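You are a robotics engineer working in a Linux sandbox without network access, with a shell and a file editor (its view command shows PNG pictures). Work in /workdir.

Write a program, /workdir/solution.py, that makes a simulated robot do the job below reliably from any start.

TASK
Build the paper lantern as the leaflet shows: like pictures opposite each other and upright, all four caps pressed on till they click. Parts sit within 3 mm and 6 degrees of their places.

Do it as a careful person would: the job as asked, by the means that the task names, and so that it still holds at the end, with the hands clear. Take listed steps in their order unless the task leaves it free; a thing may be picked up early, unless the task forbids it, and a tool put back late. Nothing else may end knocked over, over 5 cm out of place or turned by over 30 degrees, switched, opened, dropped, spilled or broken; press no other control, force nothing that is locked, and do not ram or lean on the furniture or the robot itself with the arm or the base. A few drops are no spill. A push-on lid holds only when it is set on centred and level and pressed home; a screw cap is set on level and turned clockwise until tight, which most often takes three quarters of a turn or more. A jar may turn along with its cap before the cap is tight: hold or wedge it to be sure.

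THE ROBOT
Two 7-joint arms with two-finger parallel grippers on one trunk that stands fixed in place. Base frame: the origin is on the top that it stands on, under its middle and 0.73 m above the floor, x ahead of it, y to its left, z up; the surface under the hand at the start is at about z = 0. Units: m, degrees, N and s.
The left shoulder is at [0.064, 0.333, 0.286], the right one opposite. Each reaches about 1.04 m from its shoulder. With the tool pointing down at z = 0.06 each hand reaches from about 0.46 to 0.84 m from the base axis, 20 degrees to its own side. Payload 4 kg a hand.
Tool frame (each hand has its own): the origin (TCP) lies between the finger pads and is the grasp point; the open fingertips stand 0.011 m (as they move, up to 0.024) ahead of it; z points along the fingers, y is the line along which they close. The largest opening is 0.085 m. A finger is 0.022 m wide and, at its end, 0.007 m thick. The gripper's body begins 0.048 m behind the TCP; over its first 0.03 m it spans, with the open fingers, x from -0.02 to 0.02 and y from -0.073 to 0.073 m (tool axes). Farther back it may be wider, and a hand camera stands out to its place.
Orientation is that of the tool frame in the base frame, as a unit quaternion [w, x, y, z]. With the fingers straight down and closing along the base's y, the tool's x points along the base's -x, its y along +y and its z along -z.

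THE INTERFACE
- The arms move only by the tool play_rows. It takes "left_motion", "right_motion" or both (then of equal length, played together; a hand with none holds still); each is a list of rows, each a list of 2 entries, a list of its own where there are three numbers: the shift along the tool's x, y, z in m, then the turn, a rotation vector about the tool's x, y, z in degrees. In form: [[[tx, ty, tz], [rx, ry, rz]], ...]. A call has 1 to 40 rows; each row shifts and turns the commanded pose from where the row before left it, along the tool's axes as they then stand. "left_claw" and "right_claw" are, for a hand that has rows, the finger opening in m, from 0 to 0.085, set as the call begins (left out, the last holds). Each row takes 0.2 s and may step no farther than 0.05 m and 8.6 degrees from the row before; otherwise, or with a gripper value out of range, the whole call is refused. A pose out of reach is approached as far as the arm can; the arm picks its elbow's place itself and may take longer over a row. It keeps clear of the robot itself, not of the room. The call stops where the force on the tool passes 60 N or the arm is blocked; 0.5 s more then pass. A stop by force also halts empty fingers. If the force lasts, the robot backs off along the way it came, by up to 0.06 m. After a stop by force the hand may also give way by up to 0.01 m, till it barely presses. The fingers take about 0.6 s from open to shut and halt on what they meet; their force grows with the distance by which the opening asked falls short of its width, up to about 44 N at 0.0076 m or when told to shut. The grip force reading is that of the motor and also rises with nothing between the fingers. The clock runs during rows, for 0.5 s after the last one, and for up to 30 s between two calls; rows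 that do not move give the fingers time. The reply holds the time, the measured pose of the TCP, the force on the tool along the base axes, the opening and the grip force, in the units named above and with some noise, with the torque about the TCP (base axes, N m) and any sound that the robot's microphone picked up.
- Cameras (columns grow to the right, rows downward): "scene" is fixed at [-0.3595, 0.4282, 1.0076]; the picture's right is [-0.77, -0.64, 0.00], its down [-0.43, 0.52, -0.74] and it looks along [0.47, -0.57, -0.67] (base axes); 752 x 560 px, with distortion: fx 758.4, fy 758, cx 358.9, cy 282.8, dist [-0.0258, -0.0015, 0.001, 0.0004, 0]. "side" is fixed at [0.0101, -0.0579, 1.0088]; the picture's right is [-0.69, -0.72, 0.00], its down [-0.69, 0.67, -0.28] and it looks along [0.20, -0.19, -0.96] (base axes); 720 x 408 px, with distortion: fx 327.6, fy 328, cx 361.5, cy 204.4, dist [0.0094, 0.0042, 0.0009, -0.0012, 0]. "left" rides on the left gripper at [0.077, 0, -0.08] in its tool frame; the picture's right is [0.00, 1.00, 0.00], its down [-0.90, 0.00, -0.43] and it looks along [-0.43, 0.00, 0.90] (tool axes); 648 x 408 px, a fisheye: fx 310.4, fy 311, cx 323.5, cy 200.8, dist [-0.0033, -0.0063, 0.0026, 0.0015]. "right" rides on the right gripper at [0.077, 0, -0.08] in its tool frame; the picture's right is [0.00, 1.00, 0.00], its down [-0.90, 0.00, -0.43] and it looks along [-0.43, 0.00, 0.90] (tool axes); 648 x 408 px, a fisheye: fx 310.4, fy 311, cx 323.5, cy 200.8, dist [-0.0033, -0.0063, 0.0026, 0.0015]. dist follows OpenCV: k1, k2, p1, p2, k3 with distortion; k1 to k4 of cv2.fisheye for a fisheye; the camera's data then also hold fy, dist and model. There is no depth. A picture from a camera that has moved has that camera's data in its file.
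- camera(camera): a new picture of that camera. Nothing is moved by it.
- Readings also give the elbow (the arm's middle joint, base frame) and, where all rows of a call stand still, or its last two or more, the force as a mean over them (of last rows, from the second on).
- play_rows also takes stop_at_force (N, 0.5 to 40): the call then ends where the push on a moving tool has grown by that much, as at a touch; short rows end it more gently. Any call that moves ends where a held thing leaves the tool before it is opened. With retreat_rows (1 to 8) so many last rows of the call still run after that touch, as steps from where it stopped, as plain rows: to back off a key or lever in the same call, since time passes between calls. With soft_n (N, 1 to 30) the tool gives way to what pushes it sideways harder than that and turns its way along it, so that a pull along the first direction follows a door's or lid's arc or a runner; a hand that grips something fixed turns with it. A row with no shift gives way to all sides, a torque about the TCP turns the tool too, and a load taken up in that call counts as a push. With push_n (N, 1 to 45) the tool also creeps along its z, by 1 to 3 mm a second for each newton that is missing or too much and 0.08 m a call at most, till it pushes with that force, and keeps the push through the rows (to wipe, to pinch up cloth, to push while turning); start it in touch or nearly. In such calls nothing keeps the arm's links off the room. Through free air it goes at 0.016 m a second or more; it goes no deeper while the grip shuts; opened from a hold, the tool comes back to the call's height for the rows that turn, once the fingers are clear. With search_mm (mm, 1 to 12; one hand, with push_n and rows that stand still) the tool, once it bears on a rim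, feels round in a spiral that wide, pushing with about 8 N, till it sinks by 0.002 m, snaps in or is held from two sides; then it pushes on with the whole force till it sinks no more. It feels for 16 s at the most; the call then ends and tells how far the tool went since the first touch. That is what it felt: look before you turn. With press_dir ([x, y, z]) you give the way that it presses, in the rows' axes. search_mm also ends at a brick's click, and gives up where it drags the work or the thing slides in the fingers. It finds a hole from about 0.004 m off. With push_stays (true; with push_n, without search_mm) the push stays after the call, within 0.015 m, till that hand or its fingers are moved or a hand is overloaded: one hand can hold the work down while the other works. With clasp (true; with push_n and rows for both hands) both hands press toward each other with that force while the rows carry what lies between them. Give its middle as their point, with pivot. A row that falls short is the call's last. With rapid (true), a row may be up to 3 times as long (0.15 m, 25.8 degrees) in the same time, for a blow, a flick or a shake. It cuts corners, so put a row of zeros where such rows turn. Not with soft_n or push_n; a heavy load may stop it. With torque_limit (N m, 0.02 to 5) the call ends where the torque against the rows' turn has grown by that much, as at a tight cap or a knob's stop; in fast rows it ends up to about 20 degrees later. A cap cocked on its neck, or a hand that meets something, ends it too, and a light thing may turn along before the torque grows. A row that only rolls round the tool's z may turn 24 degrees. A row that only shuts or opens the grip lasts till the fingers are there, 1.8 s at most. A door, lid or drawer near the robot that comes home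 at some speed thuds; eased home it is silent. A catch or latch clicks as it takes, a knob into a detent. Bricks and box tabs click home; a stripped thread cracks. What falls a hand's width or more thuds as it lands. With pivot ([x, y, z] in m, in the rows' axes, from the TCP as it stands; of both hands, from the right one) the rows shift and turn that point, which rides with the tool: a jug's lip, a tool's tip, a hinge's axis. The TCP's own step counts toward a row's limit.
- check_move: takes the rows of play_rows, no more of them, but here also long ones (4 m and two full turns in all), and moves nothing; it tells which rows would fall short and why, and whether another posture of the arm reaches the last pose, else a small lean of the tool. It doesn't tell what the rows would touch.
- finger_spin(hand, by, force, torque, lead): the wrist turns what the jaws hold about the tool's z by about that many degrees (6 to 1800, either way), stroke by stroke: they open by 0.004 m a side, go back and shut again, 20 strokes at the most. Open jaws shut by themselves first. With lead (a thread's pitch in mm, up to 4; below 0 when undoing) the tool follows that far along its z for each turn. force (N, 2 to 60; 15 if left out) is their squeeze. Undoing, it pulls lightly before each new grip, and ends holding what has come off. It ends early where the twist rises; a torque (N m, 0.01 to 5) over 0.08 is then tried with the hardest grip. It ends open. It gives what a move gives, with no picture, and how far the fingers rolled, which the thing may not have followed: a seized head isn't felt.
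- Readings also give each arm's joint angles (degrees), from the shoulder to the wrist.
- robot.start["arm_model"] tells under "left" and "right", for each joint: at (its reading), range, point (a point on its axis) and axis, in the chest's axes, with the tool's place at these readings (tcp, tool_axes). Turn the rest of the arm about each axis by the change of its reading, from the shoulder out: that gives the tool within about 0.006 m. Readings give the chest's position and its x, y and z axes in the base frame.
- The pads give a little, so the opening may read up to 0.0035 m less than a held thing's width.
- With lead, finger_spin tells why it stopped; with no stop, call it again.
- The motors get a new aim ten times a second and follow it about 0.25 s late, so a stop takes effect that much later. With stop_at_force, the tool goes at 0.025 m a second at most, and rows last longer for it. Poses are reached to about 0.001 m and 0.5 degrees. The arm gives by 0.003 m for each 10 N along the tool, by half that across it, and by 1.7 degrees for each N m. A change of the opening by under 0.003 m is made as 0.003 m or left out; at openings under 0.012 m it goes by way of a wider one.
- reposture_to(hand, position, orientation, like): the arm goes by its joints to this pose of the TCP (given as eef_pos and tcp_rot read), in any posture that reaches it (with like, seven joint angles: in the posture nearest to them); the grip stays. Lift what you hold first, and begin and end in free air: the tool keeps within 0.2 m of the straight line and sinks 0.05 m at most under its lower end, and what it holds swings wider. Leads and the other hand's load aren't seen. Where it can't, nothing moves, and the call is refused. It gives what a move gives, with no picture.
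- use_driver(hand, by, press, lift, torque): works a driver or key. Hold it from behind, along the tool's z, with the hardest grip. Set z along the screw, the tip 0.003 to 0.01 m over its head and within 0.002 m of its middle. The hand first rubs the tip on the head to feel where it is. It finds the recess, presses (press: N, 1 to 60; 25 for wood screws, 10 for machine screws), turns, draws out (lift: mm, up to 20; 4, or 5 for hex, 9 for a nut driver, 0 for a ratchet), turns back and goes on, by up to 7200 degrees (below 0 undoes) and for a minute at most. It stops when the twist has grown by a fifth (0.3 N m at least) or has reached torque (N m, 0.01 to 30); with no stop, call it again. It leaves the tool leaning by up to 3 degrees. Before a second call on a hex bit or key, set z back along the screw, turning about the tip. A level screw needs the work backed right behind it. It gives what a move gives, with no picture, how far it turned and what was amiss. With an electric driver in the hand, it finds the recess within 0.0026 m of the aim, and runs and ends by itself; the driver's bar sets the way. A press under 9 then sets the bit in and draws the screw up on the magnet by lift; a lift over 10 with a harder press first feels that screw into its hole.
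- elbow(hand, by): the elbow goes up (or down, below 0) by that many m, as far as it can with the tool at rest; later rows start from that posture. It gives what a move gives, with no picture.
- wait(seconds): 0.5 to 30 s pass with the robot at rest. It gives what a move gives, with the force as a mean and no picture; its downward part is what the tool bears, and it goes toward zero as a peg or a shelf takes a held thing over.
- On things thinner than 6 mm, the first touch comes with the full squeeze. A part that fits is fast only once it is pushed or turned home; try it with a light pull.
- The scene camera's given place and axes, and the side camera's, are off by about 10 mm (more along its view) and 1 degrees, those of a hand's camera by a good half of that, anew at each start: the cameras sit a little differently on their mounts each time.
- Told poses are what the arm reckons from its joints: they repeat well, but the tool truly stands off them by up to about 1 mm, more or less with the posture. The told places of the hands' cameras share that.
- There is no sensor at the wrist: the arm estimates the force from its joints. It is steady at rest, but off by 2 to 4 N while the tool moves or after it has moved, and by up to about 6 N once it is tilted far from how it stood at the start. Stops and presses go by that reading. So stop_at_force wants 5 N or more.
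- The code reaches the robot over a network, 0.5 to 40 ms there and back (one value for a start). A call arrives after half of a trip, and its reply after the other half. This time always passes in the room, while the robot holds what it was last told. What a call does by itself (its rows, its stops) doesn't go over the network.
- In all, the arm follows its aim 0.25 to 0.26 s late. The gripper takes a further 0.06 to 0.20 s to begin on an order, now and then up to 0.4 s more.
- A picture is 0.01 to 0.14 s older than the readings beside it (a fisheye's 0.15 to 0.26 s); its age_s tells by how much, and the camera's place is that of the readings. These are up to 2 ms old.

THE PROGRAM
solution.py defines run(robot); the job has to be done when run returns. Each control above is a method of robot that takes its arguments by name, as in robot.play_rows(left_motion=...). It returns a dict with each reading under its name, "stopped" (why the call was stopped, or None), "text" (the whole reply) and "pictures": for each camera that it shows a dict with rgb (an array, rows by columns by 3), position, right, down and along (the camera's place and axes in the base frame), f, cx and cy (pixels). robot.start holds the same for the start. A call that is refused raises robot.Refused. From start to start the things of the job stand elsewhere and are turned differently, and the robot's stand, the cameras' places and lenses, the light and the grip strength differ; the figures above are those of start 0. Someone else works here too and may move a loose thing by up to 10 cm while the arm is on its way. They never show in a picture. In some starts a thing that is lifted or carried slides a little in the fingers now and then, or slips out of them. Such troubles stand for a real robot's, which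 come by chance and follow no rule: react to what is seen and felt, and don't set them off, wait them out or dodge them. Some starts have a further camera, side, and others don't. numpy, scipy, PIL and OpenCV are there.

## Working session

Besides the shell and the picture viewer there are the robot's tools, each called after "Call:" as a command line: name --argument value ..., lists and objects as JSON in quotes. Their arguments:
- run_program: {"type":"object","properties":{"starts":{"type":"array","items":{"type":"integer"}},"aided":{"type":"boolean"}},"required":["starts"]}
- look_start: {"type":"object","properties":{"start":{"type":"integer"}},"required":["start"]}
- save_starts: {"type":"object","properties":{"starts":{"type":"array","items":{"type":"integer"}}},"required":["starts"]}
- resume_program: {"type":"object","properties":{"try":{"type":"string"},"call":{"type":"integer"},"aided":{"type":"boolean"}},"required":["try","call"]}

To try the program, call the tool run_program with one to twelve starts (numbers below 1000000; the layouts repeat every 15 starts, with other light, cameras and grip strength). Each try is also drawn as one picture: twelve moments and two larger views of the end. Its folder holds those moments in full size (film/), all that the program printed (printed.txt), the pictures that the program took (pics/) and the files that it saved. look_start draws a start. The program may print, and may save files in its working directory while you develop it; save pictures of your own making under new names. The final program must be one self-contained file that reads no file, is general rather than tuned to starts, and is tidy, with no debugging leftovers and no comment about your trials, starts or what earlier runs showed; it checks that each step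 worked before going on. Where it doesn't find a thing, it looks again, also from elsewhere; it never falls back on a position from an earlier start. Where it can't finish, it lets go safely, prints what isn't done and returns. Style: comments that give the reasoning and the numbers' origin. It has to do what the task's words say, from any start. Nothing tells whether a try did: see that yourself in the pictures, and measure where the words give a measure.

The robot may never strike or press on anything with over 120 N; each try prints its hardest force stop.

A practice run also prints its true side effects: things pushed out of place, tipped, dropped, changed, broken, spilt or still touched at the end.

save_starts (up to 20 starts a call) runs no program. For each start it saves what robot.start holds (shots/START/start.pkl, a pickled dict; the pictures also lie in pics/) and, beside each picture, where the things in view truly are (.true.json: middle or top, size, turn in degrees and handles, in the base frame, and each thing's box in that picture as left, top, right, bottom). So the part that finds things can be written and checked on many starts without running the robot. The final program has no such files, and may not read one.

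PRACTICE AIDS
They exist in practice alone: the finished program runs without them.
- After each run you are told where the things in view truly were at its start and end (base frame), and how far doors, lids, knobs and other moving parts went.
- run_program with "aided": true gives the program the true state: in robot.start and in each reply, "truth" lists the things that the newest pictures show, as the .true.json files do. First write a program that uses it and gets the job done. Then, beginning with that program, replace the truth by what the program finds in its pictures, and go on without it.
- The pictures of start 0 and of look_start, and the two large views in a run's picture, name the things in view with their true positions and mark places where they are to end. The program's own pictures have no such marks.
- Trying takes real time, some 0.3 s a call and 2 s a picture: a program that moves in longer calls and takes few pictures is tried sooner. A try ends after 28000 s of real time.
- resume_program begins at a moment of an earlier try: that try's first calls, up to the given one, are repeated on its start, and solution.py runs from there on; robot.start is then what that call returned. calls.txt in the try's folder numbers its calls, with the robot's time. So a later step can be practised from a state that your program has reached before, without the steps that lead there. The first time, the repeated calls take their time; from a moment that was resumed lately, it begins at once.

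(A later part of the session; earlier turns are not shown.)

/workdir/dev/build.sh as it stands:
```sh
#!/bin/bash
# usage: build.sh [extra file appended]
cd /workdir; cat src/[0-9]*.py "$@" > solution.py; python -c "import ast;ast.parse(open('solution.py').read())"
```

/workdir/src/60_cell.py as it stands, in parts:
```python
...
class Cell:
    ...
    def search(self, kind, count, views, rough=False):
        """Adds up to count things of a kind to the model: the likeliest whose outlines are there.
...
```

```bash
cd /workdir && cat src/60_cell.py
```

```text
# ------------------------------------------------------------------------------- knowing the table

def modelled(kind, pose=np.eye(4)):
    """A thing at a pose; a rack comes with its four parts."""
    thing = Thing(kind, pose)
    return [thing] + [Thing(part, seat.pose, seat) for part, seats in thing.seats.items() for seat in seats
                      if kind != 'base']


def border_of(table, leaflet):
    """The space beyond the table's edges, up to the height of a railing. A hand may overhang an edge by 0.05 m.

    The edge that the leaflet faces is open, as that is where its reader would stand.
    """
    reach, front = table.solids[0].half[:2] + 0.05, yaw_of(leaflet.pose) - 90 - yaw_of(table.pose)
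    return Thing('border', table.pose, solids=[block((1, 3, 0.2), (reach[n % 2] + 0.5, 0, 0), 'table', turn('z', yaw))
                                               for n, yaw in enumerate(QUARTERS) if abs(wrap(yaw - front)) > 45])


def stands_in(part, seat):
    """Whether a part sits right in a seat, judged at its middle."""
    middle = shift(*place_of(part.solids[0].frame) * (0, 0, 1))
    offs = np.array([step_between(home @ middle, part.pose @ middle) for home in seat.pose @ twins_of(part)])
    return (np.abs(np.c_[offs[:, :3], np.degrees(offs[:, 3:])]) < LEEWAYS.get(part.kind, LEEWAY)).all(1).any()


def groove_signs(views, post, things):
    """For the post's faces toward +x, +y, -x and -y: how much darker the middle is, and how well seen."""
    sums, weights = np.zeros(4), np.zeros(4)
    heights = np.linspace(0.06, SHOULDER - 0.006, 14)
    for view, (number, yaw) in itertools.product(views, enumerate(QUARTERS)):
        face = post.pose @ turn('z', yaw)
        toward = carry(inverse(face), [view.eye])[0]
        facing = toward[0] / np.hypot(*toward[:2])
        points = carry(face, [(0.01, y, z) for z in heights for y in (-0.0066, 0, 0.0066)])
        seen = view.sees(points, things).reshape(-1, 3).all(1)
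        if facing > 0.4 and toward[0] > 0.035 and seen.sum() > 2:
            light = np.log(sample(view.image, view.pixels(points).reshape(-1, 3, 2)).mean(-1)[seen])
            weight = facing ** 2 * seen.sum() * toward[0] / length(toward - (0, 0, 0.1)) ** 2
            sums[number] += weight * np.median(light[:, ::2].min(1) - light[:, 1])
            weights[number] += weight
    return sums / np.maximum(weights, 1e-9), weights


def picture_on(views, panel, things):
    """Which picture a panel shows, or None if too little of it is in sight."""
    paper = np.array([(x, 0, z) for x in np.linspace(-0.036, 0.036, 13) for z in np.linspace(0.03, 0.115, 15)])
    counts = {'toadstool': 0.0, 'fir': 0.0}
    for view in views:
        toward = unit(carry(inverse(panel.pose), [view.eye])[0] - (0, 0, 0.07))
        points = carry(panel.pose, paper + (0, 0.0025 * np.sign(toward[1]), 0))
        pixels = view.pixels(points[view.sees(points, things)])[None]
        if abs(toward[1]) > 0.15 and pixels.size:
            for name in counts:
                counts[name] += sample(view.colour(name), pixels).sum()
    best = max(counts, key=counts.get)
    return best if counts[best] > 6 and counts[best] > 0.8 * sum(counts.values()) else None


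class Cell:
    """The robot and what it knows of the table."""

    def __init__(self, robot):
        self.robot, self.readings = robot, robot.start
        self.hands = [Hand(self, side) for side in ('left', 'right')]
        self.things = []
        self.lost = []          # groups of things that are not where they were
        self.fences = {}        # round lost hosts, which are in the way still
        self.doubted = None     # a place that has to be looked at before going on
        self.table = None
        self.border = []        # round the table: what stands beyond it is not known
        self.spots = []         # places of the table that were seen bare
        self.clicks = 0         # how many have been heard

    def call(self, control, **arguments):
        try:
            self.readings = getattr(self.robot, control)(**arguments)
        except self.robot.Refused as refusal:
            raise OutOfReach(f'{control} was refused: {refusal}') from None
        self.clicks += any(line.startswith('heard') and ('snap' in line or 'click' in line)
                           for line in self.readings['text'].splitlines())
        return self.readings

    def all(self, kind):
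        return [thing for thing in self.things if thing.kind == kind]

    @property
    def base(self):
        return self.all('base')[0]

    def family(self, host):
        """A thing and the parts that stand in it."""
        return [host] + [thing for thing in self.things if thing.host is host]

    def lose(self, thing):
        """Takes a thing, with what stands in it, out of the model until it is found again."""
        group, thing.seat, thing.strayed = self.family(thing), None, True
        self.things = [other for other in self.things if other not in group]
        self.lost.append(group)
        if thing.seats:         # it may have been moved by 0.1 m
            top = max(carry(member.pose, member.skin())[:, 2].max() for member in group)
            drum = lathe([(thing.radius + 0.1, 0), (thing.radius + 0.1, top)], (0, 0, 0), 'table')
            self.fences[thing] = Thing('fence', thing.pose, solids=[drum])

    def seat_of(self, part):
        """The seat that a part stands in; where it stands askew, one that only tells how far to lift it."""
        for seat in (seat for host in self.things for seat in host.seats.get(part.kind, ())):
            x, y, z = part.place - place_of(seat.pose)
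            if np.hypot(x, y) < 0.015 and stands_in(part, seat):
                return seat
            if np.hypot(x, y) < 0.008 and -0.005 < z < seat.entry and part.pose[2, 2] > 0.9:
                return Seat(seat.host, inverse(seat.host.pose) @ part.pose, seat.entry)
        return None

    def take_seat(self, part):
        """Notes what a part stands in. A seat in the lantern has so little play that it gives the pose."""
        part.seat = self.seat_of(part)
        if part.seat in self.base.seats.get(part.kind, ()):
            part.pose = min(part.seat.pose @ twins_of(part), key=lambda pose: apart(pose, part.pose)[1])

    def has_room(self, thing):
        """Whether a thing can be where it is thought to be: in a seat, or for the most part outside of all others."""
        inside = [solid.holds(carry(inverse(other.pose) @ thing.pose, thing.core()))
                  for other, solid in pieces_of(self.things) if other is not thing]
        return not inside or np.any(inside, 0).mean() < 0.2 or self.seat_of(thing) is not None

    def stands_out(self, views, group):
        """Whether a find has room and an outline of its own; else it may be a piece of something of its colour."""
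        things = [thing for thing in self.things if thing not in group] + group
        return self.has_room(group[0]) and sum(len(outline(view, group, things)[0]) for view in views) > 4 * FEW

    def spare_seats(self, part):
        """Where a part can be set down outside the lantern: in its rack, or on the table."""
        others, handling = [thing for thing in self.things if thing is not part], HANDLING[part.kind]
        for rack in self.all(part.kind + ' rack'):
            for seat in rack.seats[part.kind]:
                if all(length(thing.place - place_of(seat.pose)) > 0.01 for thing in self.things):
                    yield from (Seat(rack, seat.local @ turn('z', yaw), seat.entry)
                                for yaw in (QUARTERS if part.kind == 'post' else [0]))
        for rest in handling.rests:
            rest = max(rest @ turn('z', QUARTERS), key=lambda pose: pose[2, :3] @ part.pose[2, :3])
            rest = shift(z=rest[2, 3]) @ part.laid_flat(rest)
            rest[:2, 3] -= carry(rest, part.core()).mean(0)[:2]
            skin, taken = carry(rest, part.skin(0.03)), []
            for spot in self.spots:
                if len(taken) < 8 and all(length(spot - other) > 0.1 for other in taken):
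                    poses = [on_table(*spot, yaw) for yaw in (range(0, 360, 45) if rest[2, 2] < 0.5 else [0])]
                    poses = [pose for pose in poses if gaps_to(others, carry(pose, skin), 0, table=False).min() > 0.03]
                    taken += [spot] * bool(poses)
                    yield from (Seat(None, pose @ rest, 0.004) for pose in poses)

    def look_round(self, place, distance, bearings, slant=40):
        """Pictures of a place from several sides, by the free hand that has it best within reach."""
        hands = sorted(self.hands, key=lambda hand: abs(length((place - hand.arm.foot)[:2]) - 0.42)
                       + (hand.held is not None))
        views = (next(filter(None, (hand.view_of(place, distance, slant, bearing) for hand in hands)), None)
                 for bearing in bearings)
        return list(filter(None, views))

    # ------------------------------------------------------------------------------ first look

    def sweep(self, radius, swings):
        """Overhead pictures round the foot of each arm; the long side of a picture lies outward."""
        views = []
        for hand in self.hands:
            for swing in swings:
                try:
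                    hand.go(shift(*hand.arm.foot) @ turn('z', swing * hand.outward) @ shift(radius, 0, 0.43)
                            @ turn('z', 90) @ DOWN @ turn('y', 20), FULLY_OPEN if hand.held is None else None)
                except OutOfReach:
                    continue
                views.append(hand.steady_look())
        return [view for view in views if view.useful]

    def search(self, kind, count, views, rough=False):
        """Adds up to count things of a kind to the model: the likeliest whose outlines are there.

        In a rough search the cameras are too far off for outlines, so colour alone counts.
        """
        found, cell = [], 0.012 if kind == 'leaflet' or rough else 0.006 if kind in PERIODS else 0.004
        for pose, score in Map(views, self.things, (0.3, 0), 0.9, cell).candidates(modelled(kind), 2 * count + 1):
            group = modelled(kind, pose)
            if rough:
                found.append((score * filling(views, group, self.things + group)[0], group))
            elif score > 0.5:
                agrees = best_fit(views, group, self.things + group, [(pose, FLAT, 10)])
                if kind == 'leaflet':       # it covers the same ground either way round
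                    ways = [(way, FLAT, 10) for way in group[0].pose @ turn('z', (0, 180))]
                    agrees = best_fit(views, group, self.things + group, ways, bonus=0)
                if agrees > (0.25 if kind == 'leaflet' else 0.4) and self.stands_out(views, group):
                    found.append((score ** 2 * agrees, group))
        for _, group in sorted(found, key=lambda entry: -entry[0]):
            if count and all(length(group[0].place - thing.place) > 0.018 for thing in self.all(kind)):
                self.things += group
                count -= 1

    def large_things(self):
        return [Guess(self.family(thing)) for thing in self.things if thing.kind in PERIODS]

    def level_cameras(self, views):
        """A first calibration: the pictures of the large things have to agree with each other."""
        for kind in PERIODS:
            self.search(kind, 1, views, rough=True)
        for reach in (24, 12):
            fit(views, self.large_things(), self.things, reach, self.hands)
        self.things = []

    def survey(self):
        """Finds everything. Large things come first: they calibrate the cameras for the small ones."""
        for hand in self.hands:
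            hand.rise()
        for hand in sorted(self.hands, key=lambda hand: -hand.tool[1, 3] * hand.outward):
            hand.park()
        views = []
        for sweep in SWEEPS:
            views += self.sweep(*sweep)
            if self.hands[0].doubt > 0.005:
                self.things = []
                self.level_cameras(views)
            for kind in PERIODS:
                if not self.all(kind):
                    self.search(kind, 1, views)
            if self.all('base'):
                if self.hands[0].doubt > 0.005:
                    self.calibrate(views)
                for kind in KIT:
                    if len(self.all(kind)) < KIT[kind]:
                        self.search(kind, KIT[kind] - len(self.all(kind)), views)
            missing = [kind for kind, count in KIT.items() if len(self.all(kind)) < count]
            if not missing:
                self.table = Map(views, self.things, (0.3, 0), 1.1, 0.01).table()
                self.border = [border_of(self.table, *self.all('leaflet'))]
                self.spots = Map(views, [], (0.4, 0), 0.6, 0.02).bare_spots()
                return
        raise Stuck('not found: ' + ', '.join(missing))

    def calibrate(self, overview):
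        """Finds how the cameras really sit on the hands.

        Rolling the wrist swings a mount's error round while the things stay put, which tells the
        two apart; two distances tell a shift of the camera from a tilt.
        """
        fit(overview, self.large_things(), self.things, 10, self.hands)
        flat = [Guess([thing]) for thing in self.all('base') + self.all('crown')]
        for hand in self.hands[::-1]:
            target = self.base.place + (0, 0, BASE_TOP)
            views = [hand.view_of(target, distance, roll=roll) for distance, roll in
                     ((0.27, 130), (0.13, 135), (0.13, 45), (0.13, -45), (0.13, -135), (0.27, -50))]
            overview += filter(None, views)
            for reach in (12, 5):
                fit([view for view in overview if view.hand is hand], flat, self.things, reach, [hand])
            hand.doubt = 0.003
        fit(overview, self.large_things(), self.things, 8)

    def inspect(self, kind):
        """Looks at a rack from its sides until all of its parts are known."""
        rack, views = self.all(kind + ' rack')[0], []
        for side in (45, 225, 135, 315, 0, 180) if kind == 'post' else (90, 270, 60, 240, 120, 300):
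            views += self.look_round(rack.place + (0, 0, 0.11), 0.14, [yaw_of(rack.pose) + side], 45)
            if not self.verify(views, rack):
                self.review(rack.place)
                views = []
            if len(views) > 1:
                fit(views, [Guess([rack])] + [Guess([part], PLAY[kind], part.pose) for part in self.all(kind)],
                    self.things)
                unread = [part for part in self.all(kind) if not self.read(views, part)]
                pictures = [part.picture for part in self.all(kind) if part not in unread]
                if kind == 'panel' and len(unread) == 1 and len(set(pictures)) == 2:
                    unread.pop().picture = min(pictures, key=pictures.count)        # there are two of each
                if not unread:
                    return
        raise Stuck(f'could not tell the {kind}s apart')

    def read(self, views, part):
        """Reads which way round a post stands, or what a panel shows. Tells whether that is certain."""
        if part.kind == 'post':
            signs, weights = groove_signs(views, part, self.things)
            votes = np.clip(signs / GROOVE_DARK - 1, -1, 1) * weights / (weights + 5)
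            scores = votes + np.roll(votes, -1)
            certain = np.diff(np.sort(scores))[-1] > 0.5
            part.pose = part.pose @ turn('z', 90 * scores.argmax() * certain)
            return certain
        if part.kind == 'panel':
            picture = picture_on(views, part, self.things)
            part.picture = picture or part.picture
            return picture is not None
        return True

    # ----------------------------------------------------------------------------- second looks

    def verify(self, views, thing):
        """Corrects a thing by pictures, and tells whether it is still there; if not, it is lost.

        What the pictures show too little of is left as it is. A dark part on the dark crown or base
        has little outline to agree with.
        """
        group, before = self.family(thing), thing.pose
        if filling(views, group, self.things)[1] < SPECK:
            return True
        if thing.host is None:
            there = best_fit(views, group, self.things, [(before, STEADY, 5), (before, FLAT, 12)]) > 0.4
        else:
            ways = self.ways_home(thing, before) if thing.host is self.base else [(before, PLAY[thing.kind], 4)]
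            score = best_fit(views, group, self.things, ways + [(before, ASKEW, 10)], before, bonus=0.2)
            there = score > (0.5 if thing.tone == 'pale' else 0.3)
            if thing.kind == 'post' and not thing.built_in:
                self.read(views, thing)
            self.take_seat(thing)
        if not there:
            self.lose(thing)
        return there

    def review(self, place):
        """Looks again at the loose things round a place, and finds those that are lost.

        What has fallen is sought first, as it may cover things that are still in their places.
        What is built in counts as loose until panels hold the posts and hide the candle.
        """
        views = self.look_round(place * (1, 1, 0) + (0, 0, 0.05), 0.22, (180, 60, 300))
        walled = any(panel.built_in for panel in self.all('panel'))
        loose = [thing for thing in self.things if (thing.kind in HANDLING or thing.seats)
                 and not (thing.built_in and walled) and all(thing is not hand.held for hand in self.hands)
                 and length((thing.place - place)[:2]) < 0.25]
        self.find_lost(views, [])
        for thing in sorted(loose, key=lambda thing: thing.host is not None):
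            if thing in self.things:
                self.verify(views, thing)
        self.find_lost(views, SWEEPS)
        if self.lost:
            raise Stuck(f'a {self.lost[0][0].kind} is nowhere to be seen')
        self.doubted = None

    def find_lost(self, views, sweeps):
        for group in sorted(self.lost, key=lambda group: -group[0].radius):
            if self.find(group, views, sweeps):
                self.lost.remove(group)
                self.fences.pop(group[0], None)

    def find(self, group, views, sweeps):
        """Looks for a lost thing, round its last place and then in sweeps all over; tells whether it was found.

        Only when a clear find cannot be had will a poorer one do.
        """
        thing, last = group[0], group[0].pose
        for sweep, least in zip((None, *sweeps), (0.6, 0.6, 0.52, 0.45)):
            views = views + self.sweep(*sweep) if sweep else views
            masked = [other for other in self.things
                      if other.tone == thing.tone or other.kind == 'leaflet' or thing.seats]
            area = Map(views, masked, *(((0.3, 0), 0.9, 0.006) if sweep else (place_of(last), 0.3, 0.004)), self.table)
            if thing.seats:
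                move_group(group, on_table(0, 0, yaw_of(last) - PERIODS[thing.kind] / 2))
                poses = [pose @ thing.pose for pose, _ in area.candidates(group, 3)]
            else:
                poses = [pose for pose, _, _ in self.ways_home(thing, last)]
                poses += area.landings(thing, self.things, 0.06 if sweep else 0.22)
                if thing.kind == 'cap' and not sweep:
                    poses.append(self.on_crown(views, thing))
            self.things += group
            found = False
            try:
                tried = [(self.try_at(views, group, pose), thing.pose) for pose in poses]
                for score, pose in sorted(tried, key=lambda pair: -pair[0]):
                    move_group(group, pose)
                    if found := score > 0.25 and self.has_room(thing) and self.confirm(group, least):
                        return True
            finally:
                if not found:
                    self.things = [other for other in self.things if other not in group]
                    move_group(group, last)
        return False

    def ways_home(self, part, pose):
        """Ways to fit a part had it dropped from a pose straight into a free seat."""
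        return [(min(seat.pose @ turn('z', QUARTERS), key=lambda home: apart(home, pose)[1]),
                 SNUG if host is self.base else PLAY[part.kind], 4)
                for host in self.things for seat in host.seats.get(part.kind, ())
                if length((seat.pose - pose)[:2, 3]) < 0.015
                and all(other.seat is not seat for other in self.things if other is not part)]

    def on_crown(self, views, cap):
        """The likeliest pose of a cap had it fallen onto the crown, where its colour does not give it away."""
        poses = self.all('crown')[0].pose @ on_bars(*np.arange(-0.06, 0.06, 0.01)) @ shift(z=CROWN_THICK / 2)
        ways = [(pose, FLAT, 6) for pose in poses
                if all(length(place_of(pose) - other.place) > 0.025 for other in self.all('cap'))]
        best_fit(views, [cap], self.things + [cap], ways, bonus=0)
        return cap.pose

    def try_at(self, views, group, pose):
        """Fits a thing near a pose, in each attitude that it could be mistaken in, and gives its agreement.

        It lies flat on the table or, a cap, on the crown. Any other pose has to agree better: a little
        if a known thing props it or it rocks on its dome, much if not.
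        """
        thing, others, results = group[0], [other for other in self.things if other not in group], []
        middle = shift(*place_of(thing.solids[0].frame))
        about = shift(*place_of(pose @ middle)) if thing.kind == 'cap' else pose @ middle
        if thing.kind in ('crown', 'panel') and pose[2, 2] < 0:     # either way up, these have the same outline
            about = about @ turn('y', 180)
        ground = (CROWN_SEAT + CROWN_THICK) * (thing.kind == 'cap' and pose[2, 3] > CROWN_SEAT)
        for start in about @ np.array(ATTITUDES.get(thing.kind, [np.eye(4)])) @ inverse(middle):
            flat = shift(z=ground) @ thing.laid_flat(start)
            results.append((best_fit(views, group, self.things, [(flat, FLAT, 12)]), thing.pose))
            if not thing.seats and results[-1][0] < 0.8:
                score = best_fit(views, group, self.things, [(start, FREE, 12)])
                propped = gaps_to(others, carry(thing.pose, thing.skin(0.008)), 0, table=False).min() < 0.004
                rocks = thing.kind == 'cap' and thing.pose[2, 2] < -0.25 and thing.lowest < ground + 0.002
                if thing.lowest > -0.002:
                    results.append((score - (0.05 if propped or rocks else 0.2), thing.pose))
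        score, pose = max(results, key=lambda result: result[0])
        if ways := self.ways_home(thing, pose):
            seated = best_fit(views, group, self.things, ways, pose)
            if seated > score - 0.15:       # a seat draws in what falls close to it
                return seated
        move_group(group, pose)
        return score

    def confirm(self, group, least):
        """Takes close pictures of a thing that seems to be found, and tells whether it is that thing."""
        thing = group[0]
        across = np.degrees(np.arctan2(thing.pose[1, 2], thing.pose[0, 2])) + 90
        distance = 0.28 if thing.seats else 0.11 if thing.kind == 'cap' else 0.15
        views = self.look_round(thing.middle, distance, across + np.array(QUARTERS))
        if self.try_at(views, group, thing.pose) < least or not self.stands_out(views, group):
            return False
        for bearing in (45, 225, 135, 315):
            if not self.read(views, thing):
                views += self.look_round(thing.middle, 0.12, [across + bearing], 55)
        self.take_seat(thing)
        return True


END_FOR_END = [np.eye(4), turn('x', 180)]
ATTITUDES = {'post': END_FOR_END, 'candle': END_FOR_END,        # a cap is nearly a ball to the cameras
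             'cap': END_FOR_END + [turn('z', yaw + tilt) @ turn('x', tilt)
                                   for tilt, step in ((90, 45), (118, 45), (150, 90)) for yaw in range(0, 360, step)]}
KIT = {'leaflet': 1, 'panel rack': 1, 'post rack': 1, 'base': 1, 'crown': 1, 'candle': 1, 'cap': 4}
SWEEPS = [(0.36, (-62, -20, 25, 70)), (0.5, (-40, 0, 45, 90)), (0.27, (-70, -35, 5, 50, 110))]     # radius, swings
SNUG = (0.0007, 0.0007, 0.0003, 0.5, 0.5, 0.7)      # the play of a part in the lantern
ASKEW = (0.002, 0.002, 0.006, 3, 3, 3)      # a part that did not go home
# How far a part may seem to be off in its seat. A cap stands 2 mm proud until it is pressed. A panel's
# foot lies in shade, which blurs its height and its lean; between two posts it can only be in their grooves.
LEEWAY = (0.003, 0.003, 0.003, 5, 5, 5)
LEEWAYS = {'cap': (0.003, 0.003, 0.006, 5, 5, 5), 'panel': (0.004, 0.004, 0.008, 10, 5, 5)}
GROOVE_DARK = 0.4       # about half of what a groove is darker than the wood beside it, as a logarithm
PLAY = {'post': (0.001, 0.001, 0, 0.7, 0.7, 2), 'panel': (0.002, 0.001, 0, 2, 0, 0.7)}      # in their racks
```

```bash
cd /workdir && dev/build.sh dev/trace.py
```

```text
(no output)
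```

Call:
run_program --starts '[2014,2015,2016,2017,2019,2021,2022,2025]' --aided true

```text
start 2014: the program ran to its end; ended at 1137 s after 897 calls; force stops 0; side effects: none; picture: runs/053_start2014/film.png
truly, at the start (base frame, m): lantern base middle [0.105, -0.169, 0.013], turned -96.0 degrees; battery candle middle [-0.049, -0.154, 0.036], turned 4.0 degrees; grooved post middle [0.178, -0.407, 0.095], turned -61.0 degrees; grooved post middle [0.202, -0.451, 0.095], turned 29.0 degrees; grooved post middle [0.226, -0.495, 0.095], turned -61.0 degrees; grooved post middle [0.25, -0.538, 0.095], turned -151.0 degrees; toadstool panel middle [0.098, 0.025, 0.071], turned -92.0 degrees; fir panel middle [0.143, 0.023, 0.071], turned -92.0 degrees; toadstool panel middle [0.233, 0.02, 0.071], turned -92.0 degrees; fir panel middle [0.188, 0.022, 0.071], turned -92.0 degrees; crown frame middle [0.032, -0.529, 0.006], turned 106.0 degrees; post cap middle [-0.027, -0.314, 0.011], turned -84.0 degrees; post cap middle [0.26, -0.26, 0.011], turned 152.0 degrees; post cap middle [0.247, -0.12, 0.011], turned 151.0 degrees; post cap middle [-0.108, -0.333, 0.011], turned -5.0 degrees; paper lantern leaflet middle [0.407, -0.204, 0.133], turned -90.0 degrees
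truly, at the end (base frame, m): lantern base middle [0.105, -0.169, 0.013], turned -96.0 degrees; battery candle middle [0.105, -0.17, 0.052], turned 28.0 degrees; grooved post middle [0.041, -0.221, 0.097], turned -6.0 degrees; grooved post middle [0.169, -0.117, 0.097], turned 175.0 degrees; grooved post middle [0.157, -0.233, 0.097], turned 84.0 degrees; grooved post middle [0.053, -0.105, 0.097], turned -96.0 degrees; toadstool panel middle [0.047, -0.163, 0.091], turned -96.0 degrees; fir panel middle [0.111, -0.112, 0.091], turned 174.0 degrees; toadstool panel middle [0.163, -0.175, 0.091], turned -96.0 degrees; fir panel middle [0.099, -0.227, 0.091], turned 174.0 degrees; crown frame middle [0.106, -0.169, 0.163], turned -96.0 degrees; post cap middle [0.041, -0.221, 0.18], turned -63.0 degrees; post cap middle [0.157, -0.233, 0.18], turned 144.0 degrees; post cap middle [0.169, -0.117, 0.18], turned 143.0 degrees; post cap middle [0.053, -0.105, 0.18], turned -70.0 degrees

start 2015: the program ran to its end; ended at 1045 s after 862 calls; force stops 0; side effects: none; picture: runs/053_start2015/film.png
truly, at the start (base frame, m): lantern base middle [0.403, 0.237, 0.013], turned -160.0 degrees; battery candle middle [0.371, -0.004, 0.036], turned -135.0 degrees; grooved post middle [0.453, 0.424, 0.095], turned 49.0 degrees; grooved post middle [0.487, 0.462, 0.095], turned 139.0 degrees; grooved post middle [0.52, 0.499, 0.095], turned 49.0 degrees; grooved post middle [0.553, 0.537, 0.095], turned -41.0 degrees; toadstool panel middle [0.242, 0.024, 0.071], turned 64.0 degrees; fir panel middle [0.201, 0.044, 0.071], turned 64.0 degrees; toadstool panel middle [0.12, 0.083, 0.071], turned 64.0 degrees; fir panel middle [0.16, 0.063,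 0.071], turned 64.0 degrees; crown frame middle [0.689, 0.441, 0.006], turned -24.0 degrees; post cap middle [0.221, 0.211, 0.011], turned -88.0 degrees; post cap middle [0.452, 0.093, 0.011], turned 66.0 degrees; post cap middle [0.507, 0.322, 0.011], turned -109.0 degrees; post cap middle [0.468, 0.043, 0.011], turned -26.0 degrees; paper lantern leaflet middle [0.259, 0.551, 0.133], turned 36.0 degrees
truly, at the end (base frame, m): lantern base middle [0.403, 0.237, 0.013], turned -160.0 degrees; battery candle middle [0.403, 0.237, 0.052], turned -117.0 degrees; grooved post middle [0.477, 0.201, 0.097], turned 111.0 degrees; grooved post middle [0.438, 0.311, 0.097], turned -162.0 degrees; grooved post middle [0.368, 0.162, 0.097], turned 20.0 degrees; grooved post middle [0.329, 0.272, 0.097], turned -70.0 degrees; toadstool panel middle [0.384, 0.292, 0.091], turned -160.0 degrees; fir panel middle [0.457, 0.256, 0.091], turned 110.0 degrees; toadstool panel middle [0.422, 0.181, 0.091], turned -161.0 degrees; fir panel middle [0.348, 0.216, 0.091], turned 109.0 degrees; crown frame middle [0.403, 0.237, 0.163], turned -70.0 degrees; post cap middle [0.33, 0.272, 0.182], turned -101.0 degrees; post cap middle [0.368, 0.162, 0.18], turned 55.0 degrees; post cap middle [0.438, 0.311, 0.18], turned -119.0 degrees; post cap middle [0.477, 0.202, 0.18], turned -8.0 degrees; paper lantern leaflet middle [0.259, 0.551, 0.133], turned 36.0 degrees

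start 2016: the program ran to its end; ended at 1111 s after 890 calls; force stops 0; side effects: none; picture: runs/053_start2016/film.png
truly, at the start (base frame, m): lantern base middle [0.384, -0.021, 0.013], turned 14.0 degrees; battery candle middle [0.523, 0.038, 0.036], turned -4.0 degrees; grooved post middle [0.327, 0.203, 0.095], turned 71.0 degrees; grooved post middle [0.343, 0.25, 0.095], turned 161.0 degrees; grooved post middle [0.36, 0.297, 0.095], turned 71.0 degrees; grooved post middle [0.376, 0.344, 0.095], turned -19.0 degrees; toadstool panel middle [0.599, -0.292, 0.071], turned 85.0 degrees; fir panel middle [0.554, -0.288, 0.071], turned 85.0 degrees; toadstool panel middle [0.464, -0.28, 0.071], turned 85.0 degrees; fir panel middle [0.509, -0.284, 0.071], turned 85.0 degrees; crown frame middle [0.525, 0.17, 0.006], turned -89.0 degrees; post cap middle [0.657, 0.088, 0.011], turned 124.0 degrees; post cap middle [0.56, -0.032, 0.011], turned 48.0 degrees; post cap middle [0.66, 0.025, 0.011], turned 83.0 degrees; post cap middle [0.593, -0.158, 0.011], turned 120.0 degrees; panel rack middle [0.533, -0.287, 0.014], turned 85.0 degrees
truly, at the end (base frame, m): lantern base middle [0.384, -0.021, 0.013], turned 14.0 degrees; battery candle middle [0.384, -0.021, 0.052], turned 9.0 degrees; grooved post middle [0.454, -0.064, 0.097], turned 104.0 degrees; grooved post middle [0.427, 0.049, 0.097], turned -167.0 degrees; grooved post middle [0.341, -0.092, 0.097], turned 13.0 degrees; grooved post middle [0.314, 0.022, 0.097], turned -76.0 degrees; toadstool panel middle [0.397, -0.077, 0.091], turned -166.0 degrees; fir panel middle [0.328, -0.034, 0.091], turned 103.0 degrees; toadstool panel middle [0.37, 0.035, 0.091],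 turned -167.0 degrees; fir panel middle [0.44, -0.008, 0.091], turned 104.0 degrees; crown frame middle [0.384, -0.021, 0.163], turned -166.0 degrees; post cap middle [0.427, 0.049, 0.18], turned 109.0 degrees; post cap middle [0.341, -0.092, 0.18], turned 63.0 degrees; post cap middle [0.314, 0.022, 0.18], turned 66.0 degrees; post cap middle [0.454, -0.064, 0.18], turned 134.0 degrees

start 2017: the program ran to its end; ended at 1294 s after 972 calls; force stops 0; side effects: none; picture: runs/053_start2017/film.png
truly, at the start (base frame, m): lantern base middle [0.194, 0.023, 0.013], turned -86.0 degrees; battery candle middle [0.1, 0.238, 0.036], turned 103.0 degrees; grooved post middle [0.273, -0.106, 0.095], turned -104.0 degrees; grooved post middle [0.262, -0.154, 0.095], turned -14.0 degrees; grooved post middle [0.25, -0.203, 0.095], turned -104.0 degrees; grooved post middle [0.238, -0.251, 0.095], turned 166.0 degrees; toadstool panel middle [0.211, 0.319, 0.071], turned -98.0 degrees; fir panel middle [0.256, 0.313, 0.071], turned -98.0 degrees; toadstool panel middle [0.345, 0.3, 0.071], turned -98.0 degrees; fir panel middle [0.3, 0.306, 0.071], turned -98.0 degrees; crown frame middle [0.062, -0.174, 0.006], turned -9.0 degrees; post cap middle [0.313, -0.04, 0.011], turned -19.0 degrees; post cap middle [0.302, 0.195, 0.011], turned -24.0 degrees; post cap middle [0.251, 0.175, 0.011], turned -55.0 degrees; post cap middle [0.356, -0.234, 0.011], turned 75.0 degrees; paper lantern leaflet middle [0.501, -0.015, 0.133], turned -89.0 degrees
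truly, at the end (base frame, m): lantern base middle [0.194, 0.023, 0.013], turned -86.0 degrees; battery candle middle [0.194, 0.023, 0.052], turned 107.0 degrees; grooved post middle [0.133, 0.077, 0.097], turned -86.0 degrees; grooved post middle [0.256, -0.031, 0.097], turned 94.0 degrees; grooved post middle [0.14, -0.038, 0.097], turned 4.0 degrees; grooved post middle [0.248, 0.085, 0.097], turned -175.0 degrees; toadstool panel middle [0.198, -0.035, 0.091], turned -176.0 degrees; fir panel middle [0.137, 0.019, 0.091], turned -86.0 degrees; toadstool panel middle [0.19, 0.081, 0.091], turned -176.0 degrees; fir panel middle [0.252, 0.027, 0.091], turned -86.0 degrees; crown frame middle [0.194, 0.023, 0.163], turned 4.0 degrees; post cap middle [0.248, 0.085, 0.18], turned -16.0 degrees; post cap middle [0.14, -0.038, 0.18], turned -19.0 degrees; post cap middle [0.133, 0.077, 0.18], turned -51.0 degrees; post cap middle [0.256, -0.031, 0.18], turned 79.0 degrees

start 2019: the program ran to its end; ended at 1086 s after 879 calls; force stops 0; side effects: none; picture: runs/053_start2019/film.png
truly, at the start (base frame, m): lantern base middle [0.512, -0.057, 0.013], turned -75.0 degrees; battery candle middle [0.661, -0.127, 0.036], turned -7.0 degrees; grooved post middle [0.309, 0.137, 0.095], turned 73.0 degrees; grooved post middle [0.324, 0.185, 0.095], turned 163.0 degrees; grooved post middle [0.338, 0.233, 0.095], turned 73.0 degrees; grooved post middle [0.353, 0.281, 0.095], turned -17.0 degrees; toadstool panel middle [0.438, -0.26, 0.071], turned 93.0 degrees; fir panel middle [0.394, -0.263, 0.071], turned 93.0 degrees; toadstool panel middle [0.304, -0.268, 0.071], turned 93.0 degrees; fir panel middle [0.349, -0.265, 0.071],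 turned 93.0 degrees; crown frame middle [0.487, 0.253, 0.006], turned 8.0 degrees; post cap middle [0.615, 0.299, 0.011], turned 11.0 degrees; post cap middle [0.547, 0.127, 0.011], turned 114.0 degrees; post cap middle [0.6, 0.102, 0.011], turned -14.0 degrees; post cap middle [0.493, 0.08, 0.011], turned 6.0 degrees; panel rack middle [0.373, -0.264, 0.014], turned 93.0 degrees
truly, at the end (base frame, m): lantern base middle [0.512, -0.057, 0.013], turned -75.0 degrees; battery candle middle [0.512, -0.058, 0.052], turned 9.0 degrees; grooved post middle [0.583, -0.098, 0.097], turned 108.0 degrees; grooved post middle [0.471, -0.128, 0.097], turned 15.0 degrees; grooved post middle [0.553, 0.014, 0.097], turned -165.0 degrees; grooved post middle [0.441, -0.016, 0.097], turned -75.0 degrees; toadstool panel middle [0.527, -0.114, 0.091], turned -165.0 degrees; fir panel middle [0.456, -0.072, 0.091], turned 105.0 degrees; toadstool panel middle [0.497, -0.001, 0.091], turned 15.0 degrees; fir panel middle [0.567, -0.042, 0.091], turned 104.0 degrees; crown frame middle [0.512, -0.057, 0.163], turned 15.0 degrees; post cap middle [0.471, -0.128, 0.18], turned -34.0 degrees; post cap middle [0.553, 0.014, 0.18], turned 97.0 degrees; post cap middle [0.583, -0.098, 0.18], turned -31.0 degrees; post cap middle [0.441, -0.016, 0.182], turned -10.0 degrees

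start 2021: the program ran to its end; ended at 1201 s after 946 calls; force stops 0; side effects: none; picture: runs/053_start2021/film.png
truly, at the start (base frame, m): lantern base middle [0.393, -0.286, 0.013], turned -143.0 degrees; battery candle middle [0.594, -0.252, 0.036], turned 111.0 degrees; grooved post middle [0.272, -0.157, 0.095], turned 137.0 degrees; grooved post middle [0.235, -0.123, 0.095], turned -133.0 degrees; grooved post middle [0.199, -0.089, 0.095], turned 137.0 degrees; grooved post middle [0.163, -0.055, 0.095], turned 47.0 degrees; toadstool panel middle [0.566, -0.392, 0.071], turned 138.0 degrees; fir panel middle [0.536, -0.425, 0.071], turned 138.0 degrees; toadstool panel middle [0.476, -0.491, 0.071], turned 138.0 degrees; fir panel middle [0.506, -0.458, 0.071], turned 138.0 degrees; crown frame middle [0.284, 0.045, 0.006], turned -154.0 degrees; post cap middle [0.323, -0.404, 0.011], turned 21.0 degrees; post cap middle [0.643, -0.182, 0.011], turned -65.0 degrees; post cap middle [0.428, -0.059, 0.011], turned -98.0 degrees; post cap middle [0.535, -0.127, 0.011], turned 129.0 degrees; paper lantern leaflet middle [0.266, -0.551, 0.133], turned 140.0 degrees
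truly, at the end (base frame, m): lantern base middle [0.393, -0.286, 0.013], turned -143.0 degrees; battery candle middle [0.393, -0.287, 0.052], turned 119.0 degrees; grooved post middle [0.474, -0.297, 0.097], turned 127.0 degrees; grooved post middle [0.312, -0.274, 0.097], turned -53.0 degrees; grooved post middle [0.382, -0.367, 0.097], turned 37.0 degrees; grooved post middle [0.404, -0.205, 0.097], turned -143.0 degrees; toadstool panel middle [0.428, -0.331, 0.091], turned -143.0 degrees; fir panel middle [0.439, -0.251, 0.091], turned 127.0 degrees; toadstool panel middle [0.358, -0.239, 0.091], turned -143.0 degrees; fir panel middle [0.347, -0.32, 0.091], turned 127.0 degrees; crown frame middle [0.393, -0.286, 0.163], turned 127.0 degrees; post cap middle [0.312, -0.274, 0.18], turned 57.0 degrees; post cap middle [0.382, -0.367, 0.18], turned -89.0 degrees; post cap middle [0.404, -0.205, 0.18], turned -120.0 degrees; post cap middle [0.474, -0.297, 0.18], turned 124.0 degrees; paper lantern leaflet middle [0.266, -0.551, 0.133], turned 140.0 degrees

start 2022: the program ran to its end; ended at 1355 s after 998 calls; force stops 0; side effects: none; picture: runs/053_start2022/film.png
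truly, at the start (base frame, m): lantern base middle [0.365, -0.311, 0.013], turned -145.0 degrees; battery candle middle [0.244, -0.467, 0.036], turned 170.0 degrees; grooved post middle [0.51, -0.366, 0.095], turned -39.0 degrees; grooved post middle [0.549, -0.397, 0.095], turned 51.0 degrees; grooved post middle [0.588, -0.429, 0.095], turned -39.0 degrees; grooved post middle [0.627, -0.46, 0.095], turned -129.0 degrees; toadstool panel middle [0.073, -0.155, 0.071], turned -45.0 degrees; fir panel middle [0.104, -0.123, 0.071], turned -45.0 degrees; toadstool panel middle [0.168, -0.059, 0.071], turned -45.0 degrees; fir panel middle [0.136, -0.091, 0.071], turned -45.0 degrees; crown frame middle [0.498, -0.623, 0.006], turned 58.0 degrees; post cap middle [0.014, -0.235, 0.011], turned -78.0 degrees; post cap middle [0.236, -0.24, 0.011], turned 60.0 degrees; post cap middle [0.189, -0.408, 0.011], turned 144.0 degrees; post cap middle [0.276, -0.557, 0.011], turned 78.0 degrees; post rack middle [0.568, -0.413, 0.012], turned -39.0 degrees
truly, at the end (base frame, m): lantern base middle [0.365, -0.311, 0.013], turned -145.0 degrees; battery candle middle [0.365, -0.311, 0.052], turned -157.0 degrees; grooved post middle [0.284, -0.297, 0.097], turned -55.0 degrees; grooved post middle [0.351, -0.392, 0.097], turned 35.0 degrees; grooved post middle [0.446, -0.325, 0.097], turned 126.0 degrees; grooved post middle [0.379, -0.23, 0.097], turned -145.0 degrees; toadstool panel middle [0.332, -0.264, 0.091], turned 35.0 degrees; fir panel middle [0.317, -0.344, 0.091], turned 125.0 degrees; toadstool panel middle [0.398, -0.359, 0.091], turned -145.0 degrees; fir panel middle [0.412, -0.278, 0.091], turned 125.0 degrees; crown frame middle [0.365, -0.311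, 0.163], turned 125.0 degrees; post cap middle [0.284, -0.297, 0.18], turned -102.0 degrees; post cap middle [0.446, -0.325, 0.18], turned 67.0 degrees; post cap middle [0.379, -0.23, 0.18], turned 143.0 degrees; post cap middle [0.351, -0.392, 0.18], turned 122.0 degrees

start 2025: the program ran to its end; ended at 1190 s after 878 calls; force stops 0; side effects: none; picture: runs/053_start2025/film.png
truly, at the start (base frame, m): lantern base middle [0.272, -0.188, 0.013], turned -66.0 degrees; battery candle middle [0.03, -0.193, 0.036], turned 2.0 degrees; grooved post middle [0.342, -0.397, 0.095], turned -106.0 degrees; grooved post middle [0.329, -0.445, 0.095], turned -16.0 degrees; grooved post middle [0.315, -0.493, 0.095], turned -106.0 degrees; grooved post middle [0.301, -0.541, 0.095], turned 164.0 degrees; toadstool panel middle [0.201, 0.03, 0.071], turned -92.0 degrees; fir panel middle [0.246, 0.029, 0.071], turned -92.0 degrees; toadstool panel middle [0.336, 0.026, 0.071], turned -92.0 degrees; fir panel middle [0.291, 0.027, 0.071], turned -92.0 degrees; crown frame middle [0.061, -0.575, 0.006], turned -9.0 degrees; post cap middle [0.059, -0.069, 0.011], turned -114.0 degrees; post cap middle [0.028, -0.255, 0.011], turned 112.0 degrees; post cap middle [0.17, -0.352, 0.011], turned 143.0 degrees; post cap middle [0.141, -0.434, 0.011], turned -18.0 degrees; paper lantern leaflet middle [0.526, -0.309, 0.133], turned -96.0 degrees
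truly, at the end (base frame, m): lantern base middle [0.272, -0.188, 0.013], turned -66.0 degrees; battery candle middle [0.272, -0.189, 0.052], turned 26.0 degrees; grooved post middle [0.243, -0.265, 0.097], turned 24.0 degrees; grooved post middle [0.195, -0.159, 0.097], turned -66.0 degrees; grooved post middle [0.349, -0.217, 0.097], turned 115.0 degrees; grooved post middle [0.301, -0.112, 0.097], turned -156.0 degrees; toadstool panel middle [0.248, -0.135, 0.091], turned -156.0 degrees; fir panel middle [0.218, -0.212, 0.091], turned -66.0 degrees; toadstool panel middle [0.296, -0.242, 0.091], turned -156.0 degrees; fir panel middle [0.324, -0.165, 0.091], turned -66.0 degrees; crown frame middle [0.271, -0.188, 0.163], turned 24.0 degrees; post cap middle [0.301, -0.111, 0.18], turned -91.0 degrees; post cap middle [0.243, -0.265, 0.18], turned 17.0 degrees; post cap middle [0.195, -0.159, 0.18], turned -132.0 degrees; post cap middle [0.349, -0.217, 0.18], turned 6.0 degrees
```

```bash
cd /workdir && python dev/judge.py 053 170 | grep -v "CHECK\|left the tool\|heard"; grep -c elbow runs/053_*/calls.txt; cat dev/judge.py
```

```text
== 053_start2014 OK ['real time 1105 s, cpu 149 s']
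    The lantern is built.
== 053_start2015 OK ['real time 1007 s, cpu 112 s']
    The lantern is built.
== 053_start2016 OK ['real time 1138 s, cpu 188 s']
    The lantern is built.
== 053_start2017 OK ['real time 1218 s, cpu 214 s']
    Going on after this: the candle is not where it was
    The lantern is built.
== 053_start2019 OK ['real time 1056 s, cpu 135 s']
    The lantern is built.
== 053_start2021 OK ['real time 1168 s, cpu 196 s']
    Going on after this: the panel is not where it was
    Going on after this: the cap is not where it was
    The lantern is built.
== 053_start2022 OK ['real time 1246 s, cpu 227 s']
    Going on after this: the cap slipped out of the left hand
    Going on after this: the cap is not where it was
    The lantern is built.
== 053_start2025 OK ['real time 1181 s, cpu 215 s']
    The lantern is built.
runs/053_start2014/calls.txt:10
runs/053_start2015/calls.txt:7
runs/053_start2016/calls.txt:7
runs/053_start2017/calls.txt:9
runs/053_start2019/calls.txt:8
runs/053_start2021/calls.txt:3
runs/053_start2022/calls.txt:10
runs/053_start2025/calls.txt:10
"""Summarise a run folder from the END lines (aided) and the notable trace lines."""
import sys,glob,re,ast,numpy as np
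def judge(E):
    B=[e for e in E if e[0]=='lantern base']
    if not B: return 'no truth'
    c,yaw=np.array(B[0][1]),np.radians(B[0][2]); R=np.array([[np.cos(yaw),np.sin(yaw)],[-np.sin(yaw),np.cos(yaw)]]); bad=[]; pics={}
    for n,p,y,t in E:
        l=R@(np.array(p[:2])-c[:2]); a=np.sort(np.abs(l)); z=p[2]
        want={'battery candle':(0,0,.052),'grooved post':(.058,.058,.097),'toadstool panel':(0,.058,.091),'fir panel':(0,.058,.091),'crown frame':(0,0,.163),'post cap':(.058,.058,.180)}.get(n)
        if not want: continue
        if np.hypot(*(a-want[:2]))>0.003 or abs(z-want[2])>0.0021 or (min(t,180-t) if n=='crown frame' else t)>4: bad.append((n,p,y,t))
        elif 'panel' in n: pics.setdefault(n,[]).append(l)
        elif n=='grooved post':
            d=(np.degrees(np.arctan2(-l[1],-l[0]))+B[0][2]-45-y+180)%360-180
            if abs(d)>6: bad.append(('post yaw',round(d)))
    for n,L in pics.items():
        if len(L)==2 and np.linalg.norm(L[0]+L[1])>0.01: bad.append((n,'not opposite'))
    return 'OK' if not bad else 'BAD %d %s'%(len(bad),bad[:2])
for d in sorted(glob.glob('/workdir/runs/%s_*'%sys.argv[1]),key=lambda d:int(d.split('start')[-1])):
    L=open(d+'/printed.txt').read().split('\n'); E=[]
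    for l in L:
        m=re.match(r'END (.*) (\[.*\]) (\S+) (\S+)',l)
        if m: E.append((m[1],ast.literal_eval(m[2]),float(m[3]),float(m[4])))
    print('==',d.split('/')[-1],judge(E),[l for l in L if l.startswith('real')])
    for l in L:
        if l.startswith(('Going','Not fin','Cannot','Not done','A ','The ','While','Trace','  REFUSED','NOTE')) or 'CHECK' in l or 'Error' in l or ('heard' in l and 'snap' not in l) or 'left the tool' in l or 'PRESS False' in l: print('   ',l[:int(sys.argv[2]) if len(sys.argv)>2 else 200])
```

```bash
cd /workdir && cat > /tmp/el.py <<'E'
import glob,re,ast,sys,numpy as np
for d in sorted(glob.glob('runs/%s_*'%sys.argv[1])):
    Q=[];F=[]
    for l in open(d+'/log.txt'):
        m=re.search(r"F (\[.*?\]) op .* q (\[.*\])",l)
        if m: Q.append(ast.literal_eval(m[2])); F.append((np.linalg.norm(ast.literal_eval(m[1])),l[:110]))
    Q=np.array(Q)
    big=[f for f in F if f[0]>12 and 'press' not in f[1] and 'put_in' not in f[1]]
    print(d,'max |q3|',np.abs(Q[:,2]).max(),'n>45:',(np.abs(Q[:,2])>45).sum(),'max q2',np.abs(Q[:,1]).max(),'big forces',len(big),[ (round(f[0]),f[1][:70]) for f in big[:3]])
E
python /tmp/el.py 053; python /tmp/el.py 049
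```

```text
runs/053_start2014 max |q3| 81 n>45: 101 max q2 59 big forces 0 []
runs/053_start2015 max |q3| 68 n>45: 36 max q2 69 big forces 0 []
runs/053_start2016 max |q3| 67 n>45: 24 max q2 67 big forces 0 []
runs/053_start2017 max |q3| 99 n>45: 80 max q2 64 big forces 0 []
runs/053_start2019 max |q3| 65 n>45: 38 max q2 70 big forces 0 []
runs/053_start2021 max |q3| 72 n>45: 34 max q2 67 big forces 0 []
runs/053_start2022 max |q3| 73 n>45: 74 max q2 69 big forces 0 []
runs/053_start2025 max |q3| 167 n>45: 100 max q2 79 big forces 0 []
runs/049_start1008 max |q3| 83 n>45: 61 max q2 72 big forces 0 []
runs/049_start1009 max |q3| 104 n>45: 216 max q2 54 big forces 0 []
runs/049_start1014 max |q3| 97 n>45: 101 max q2 74 big forces 0 []
```

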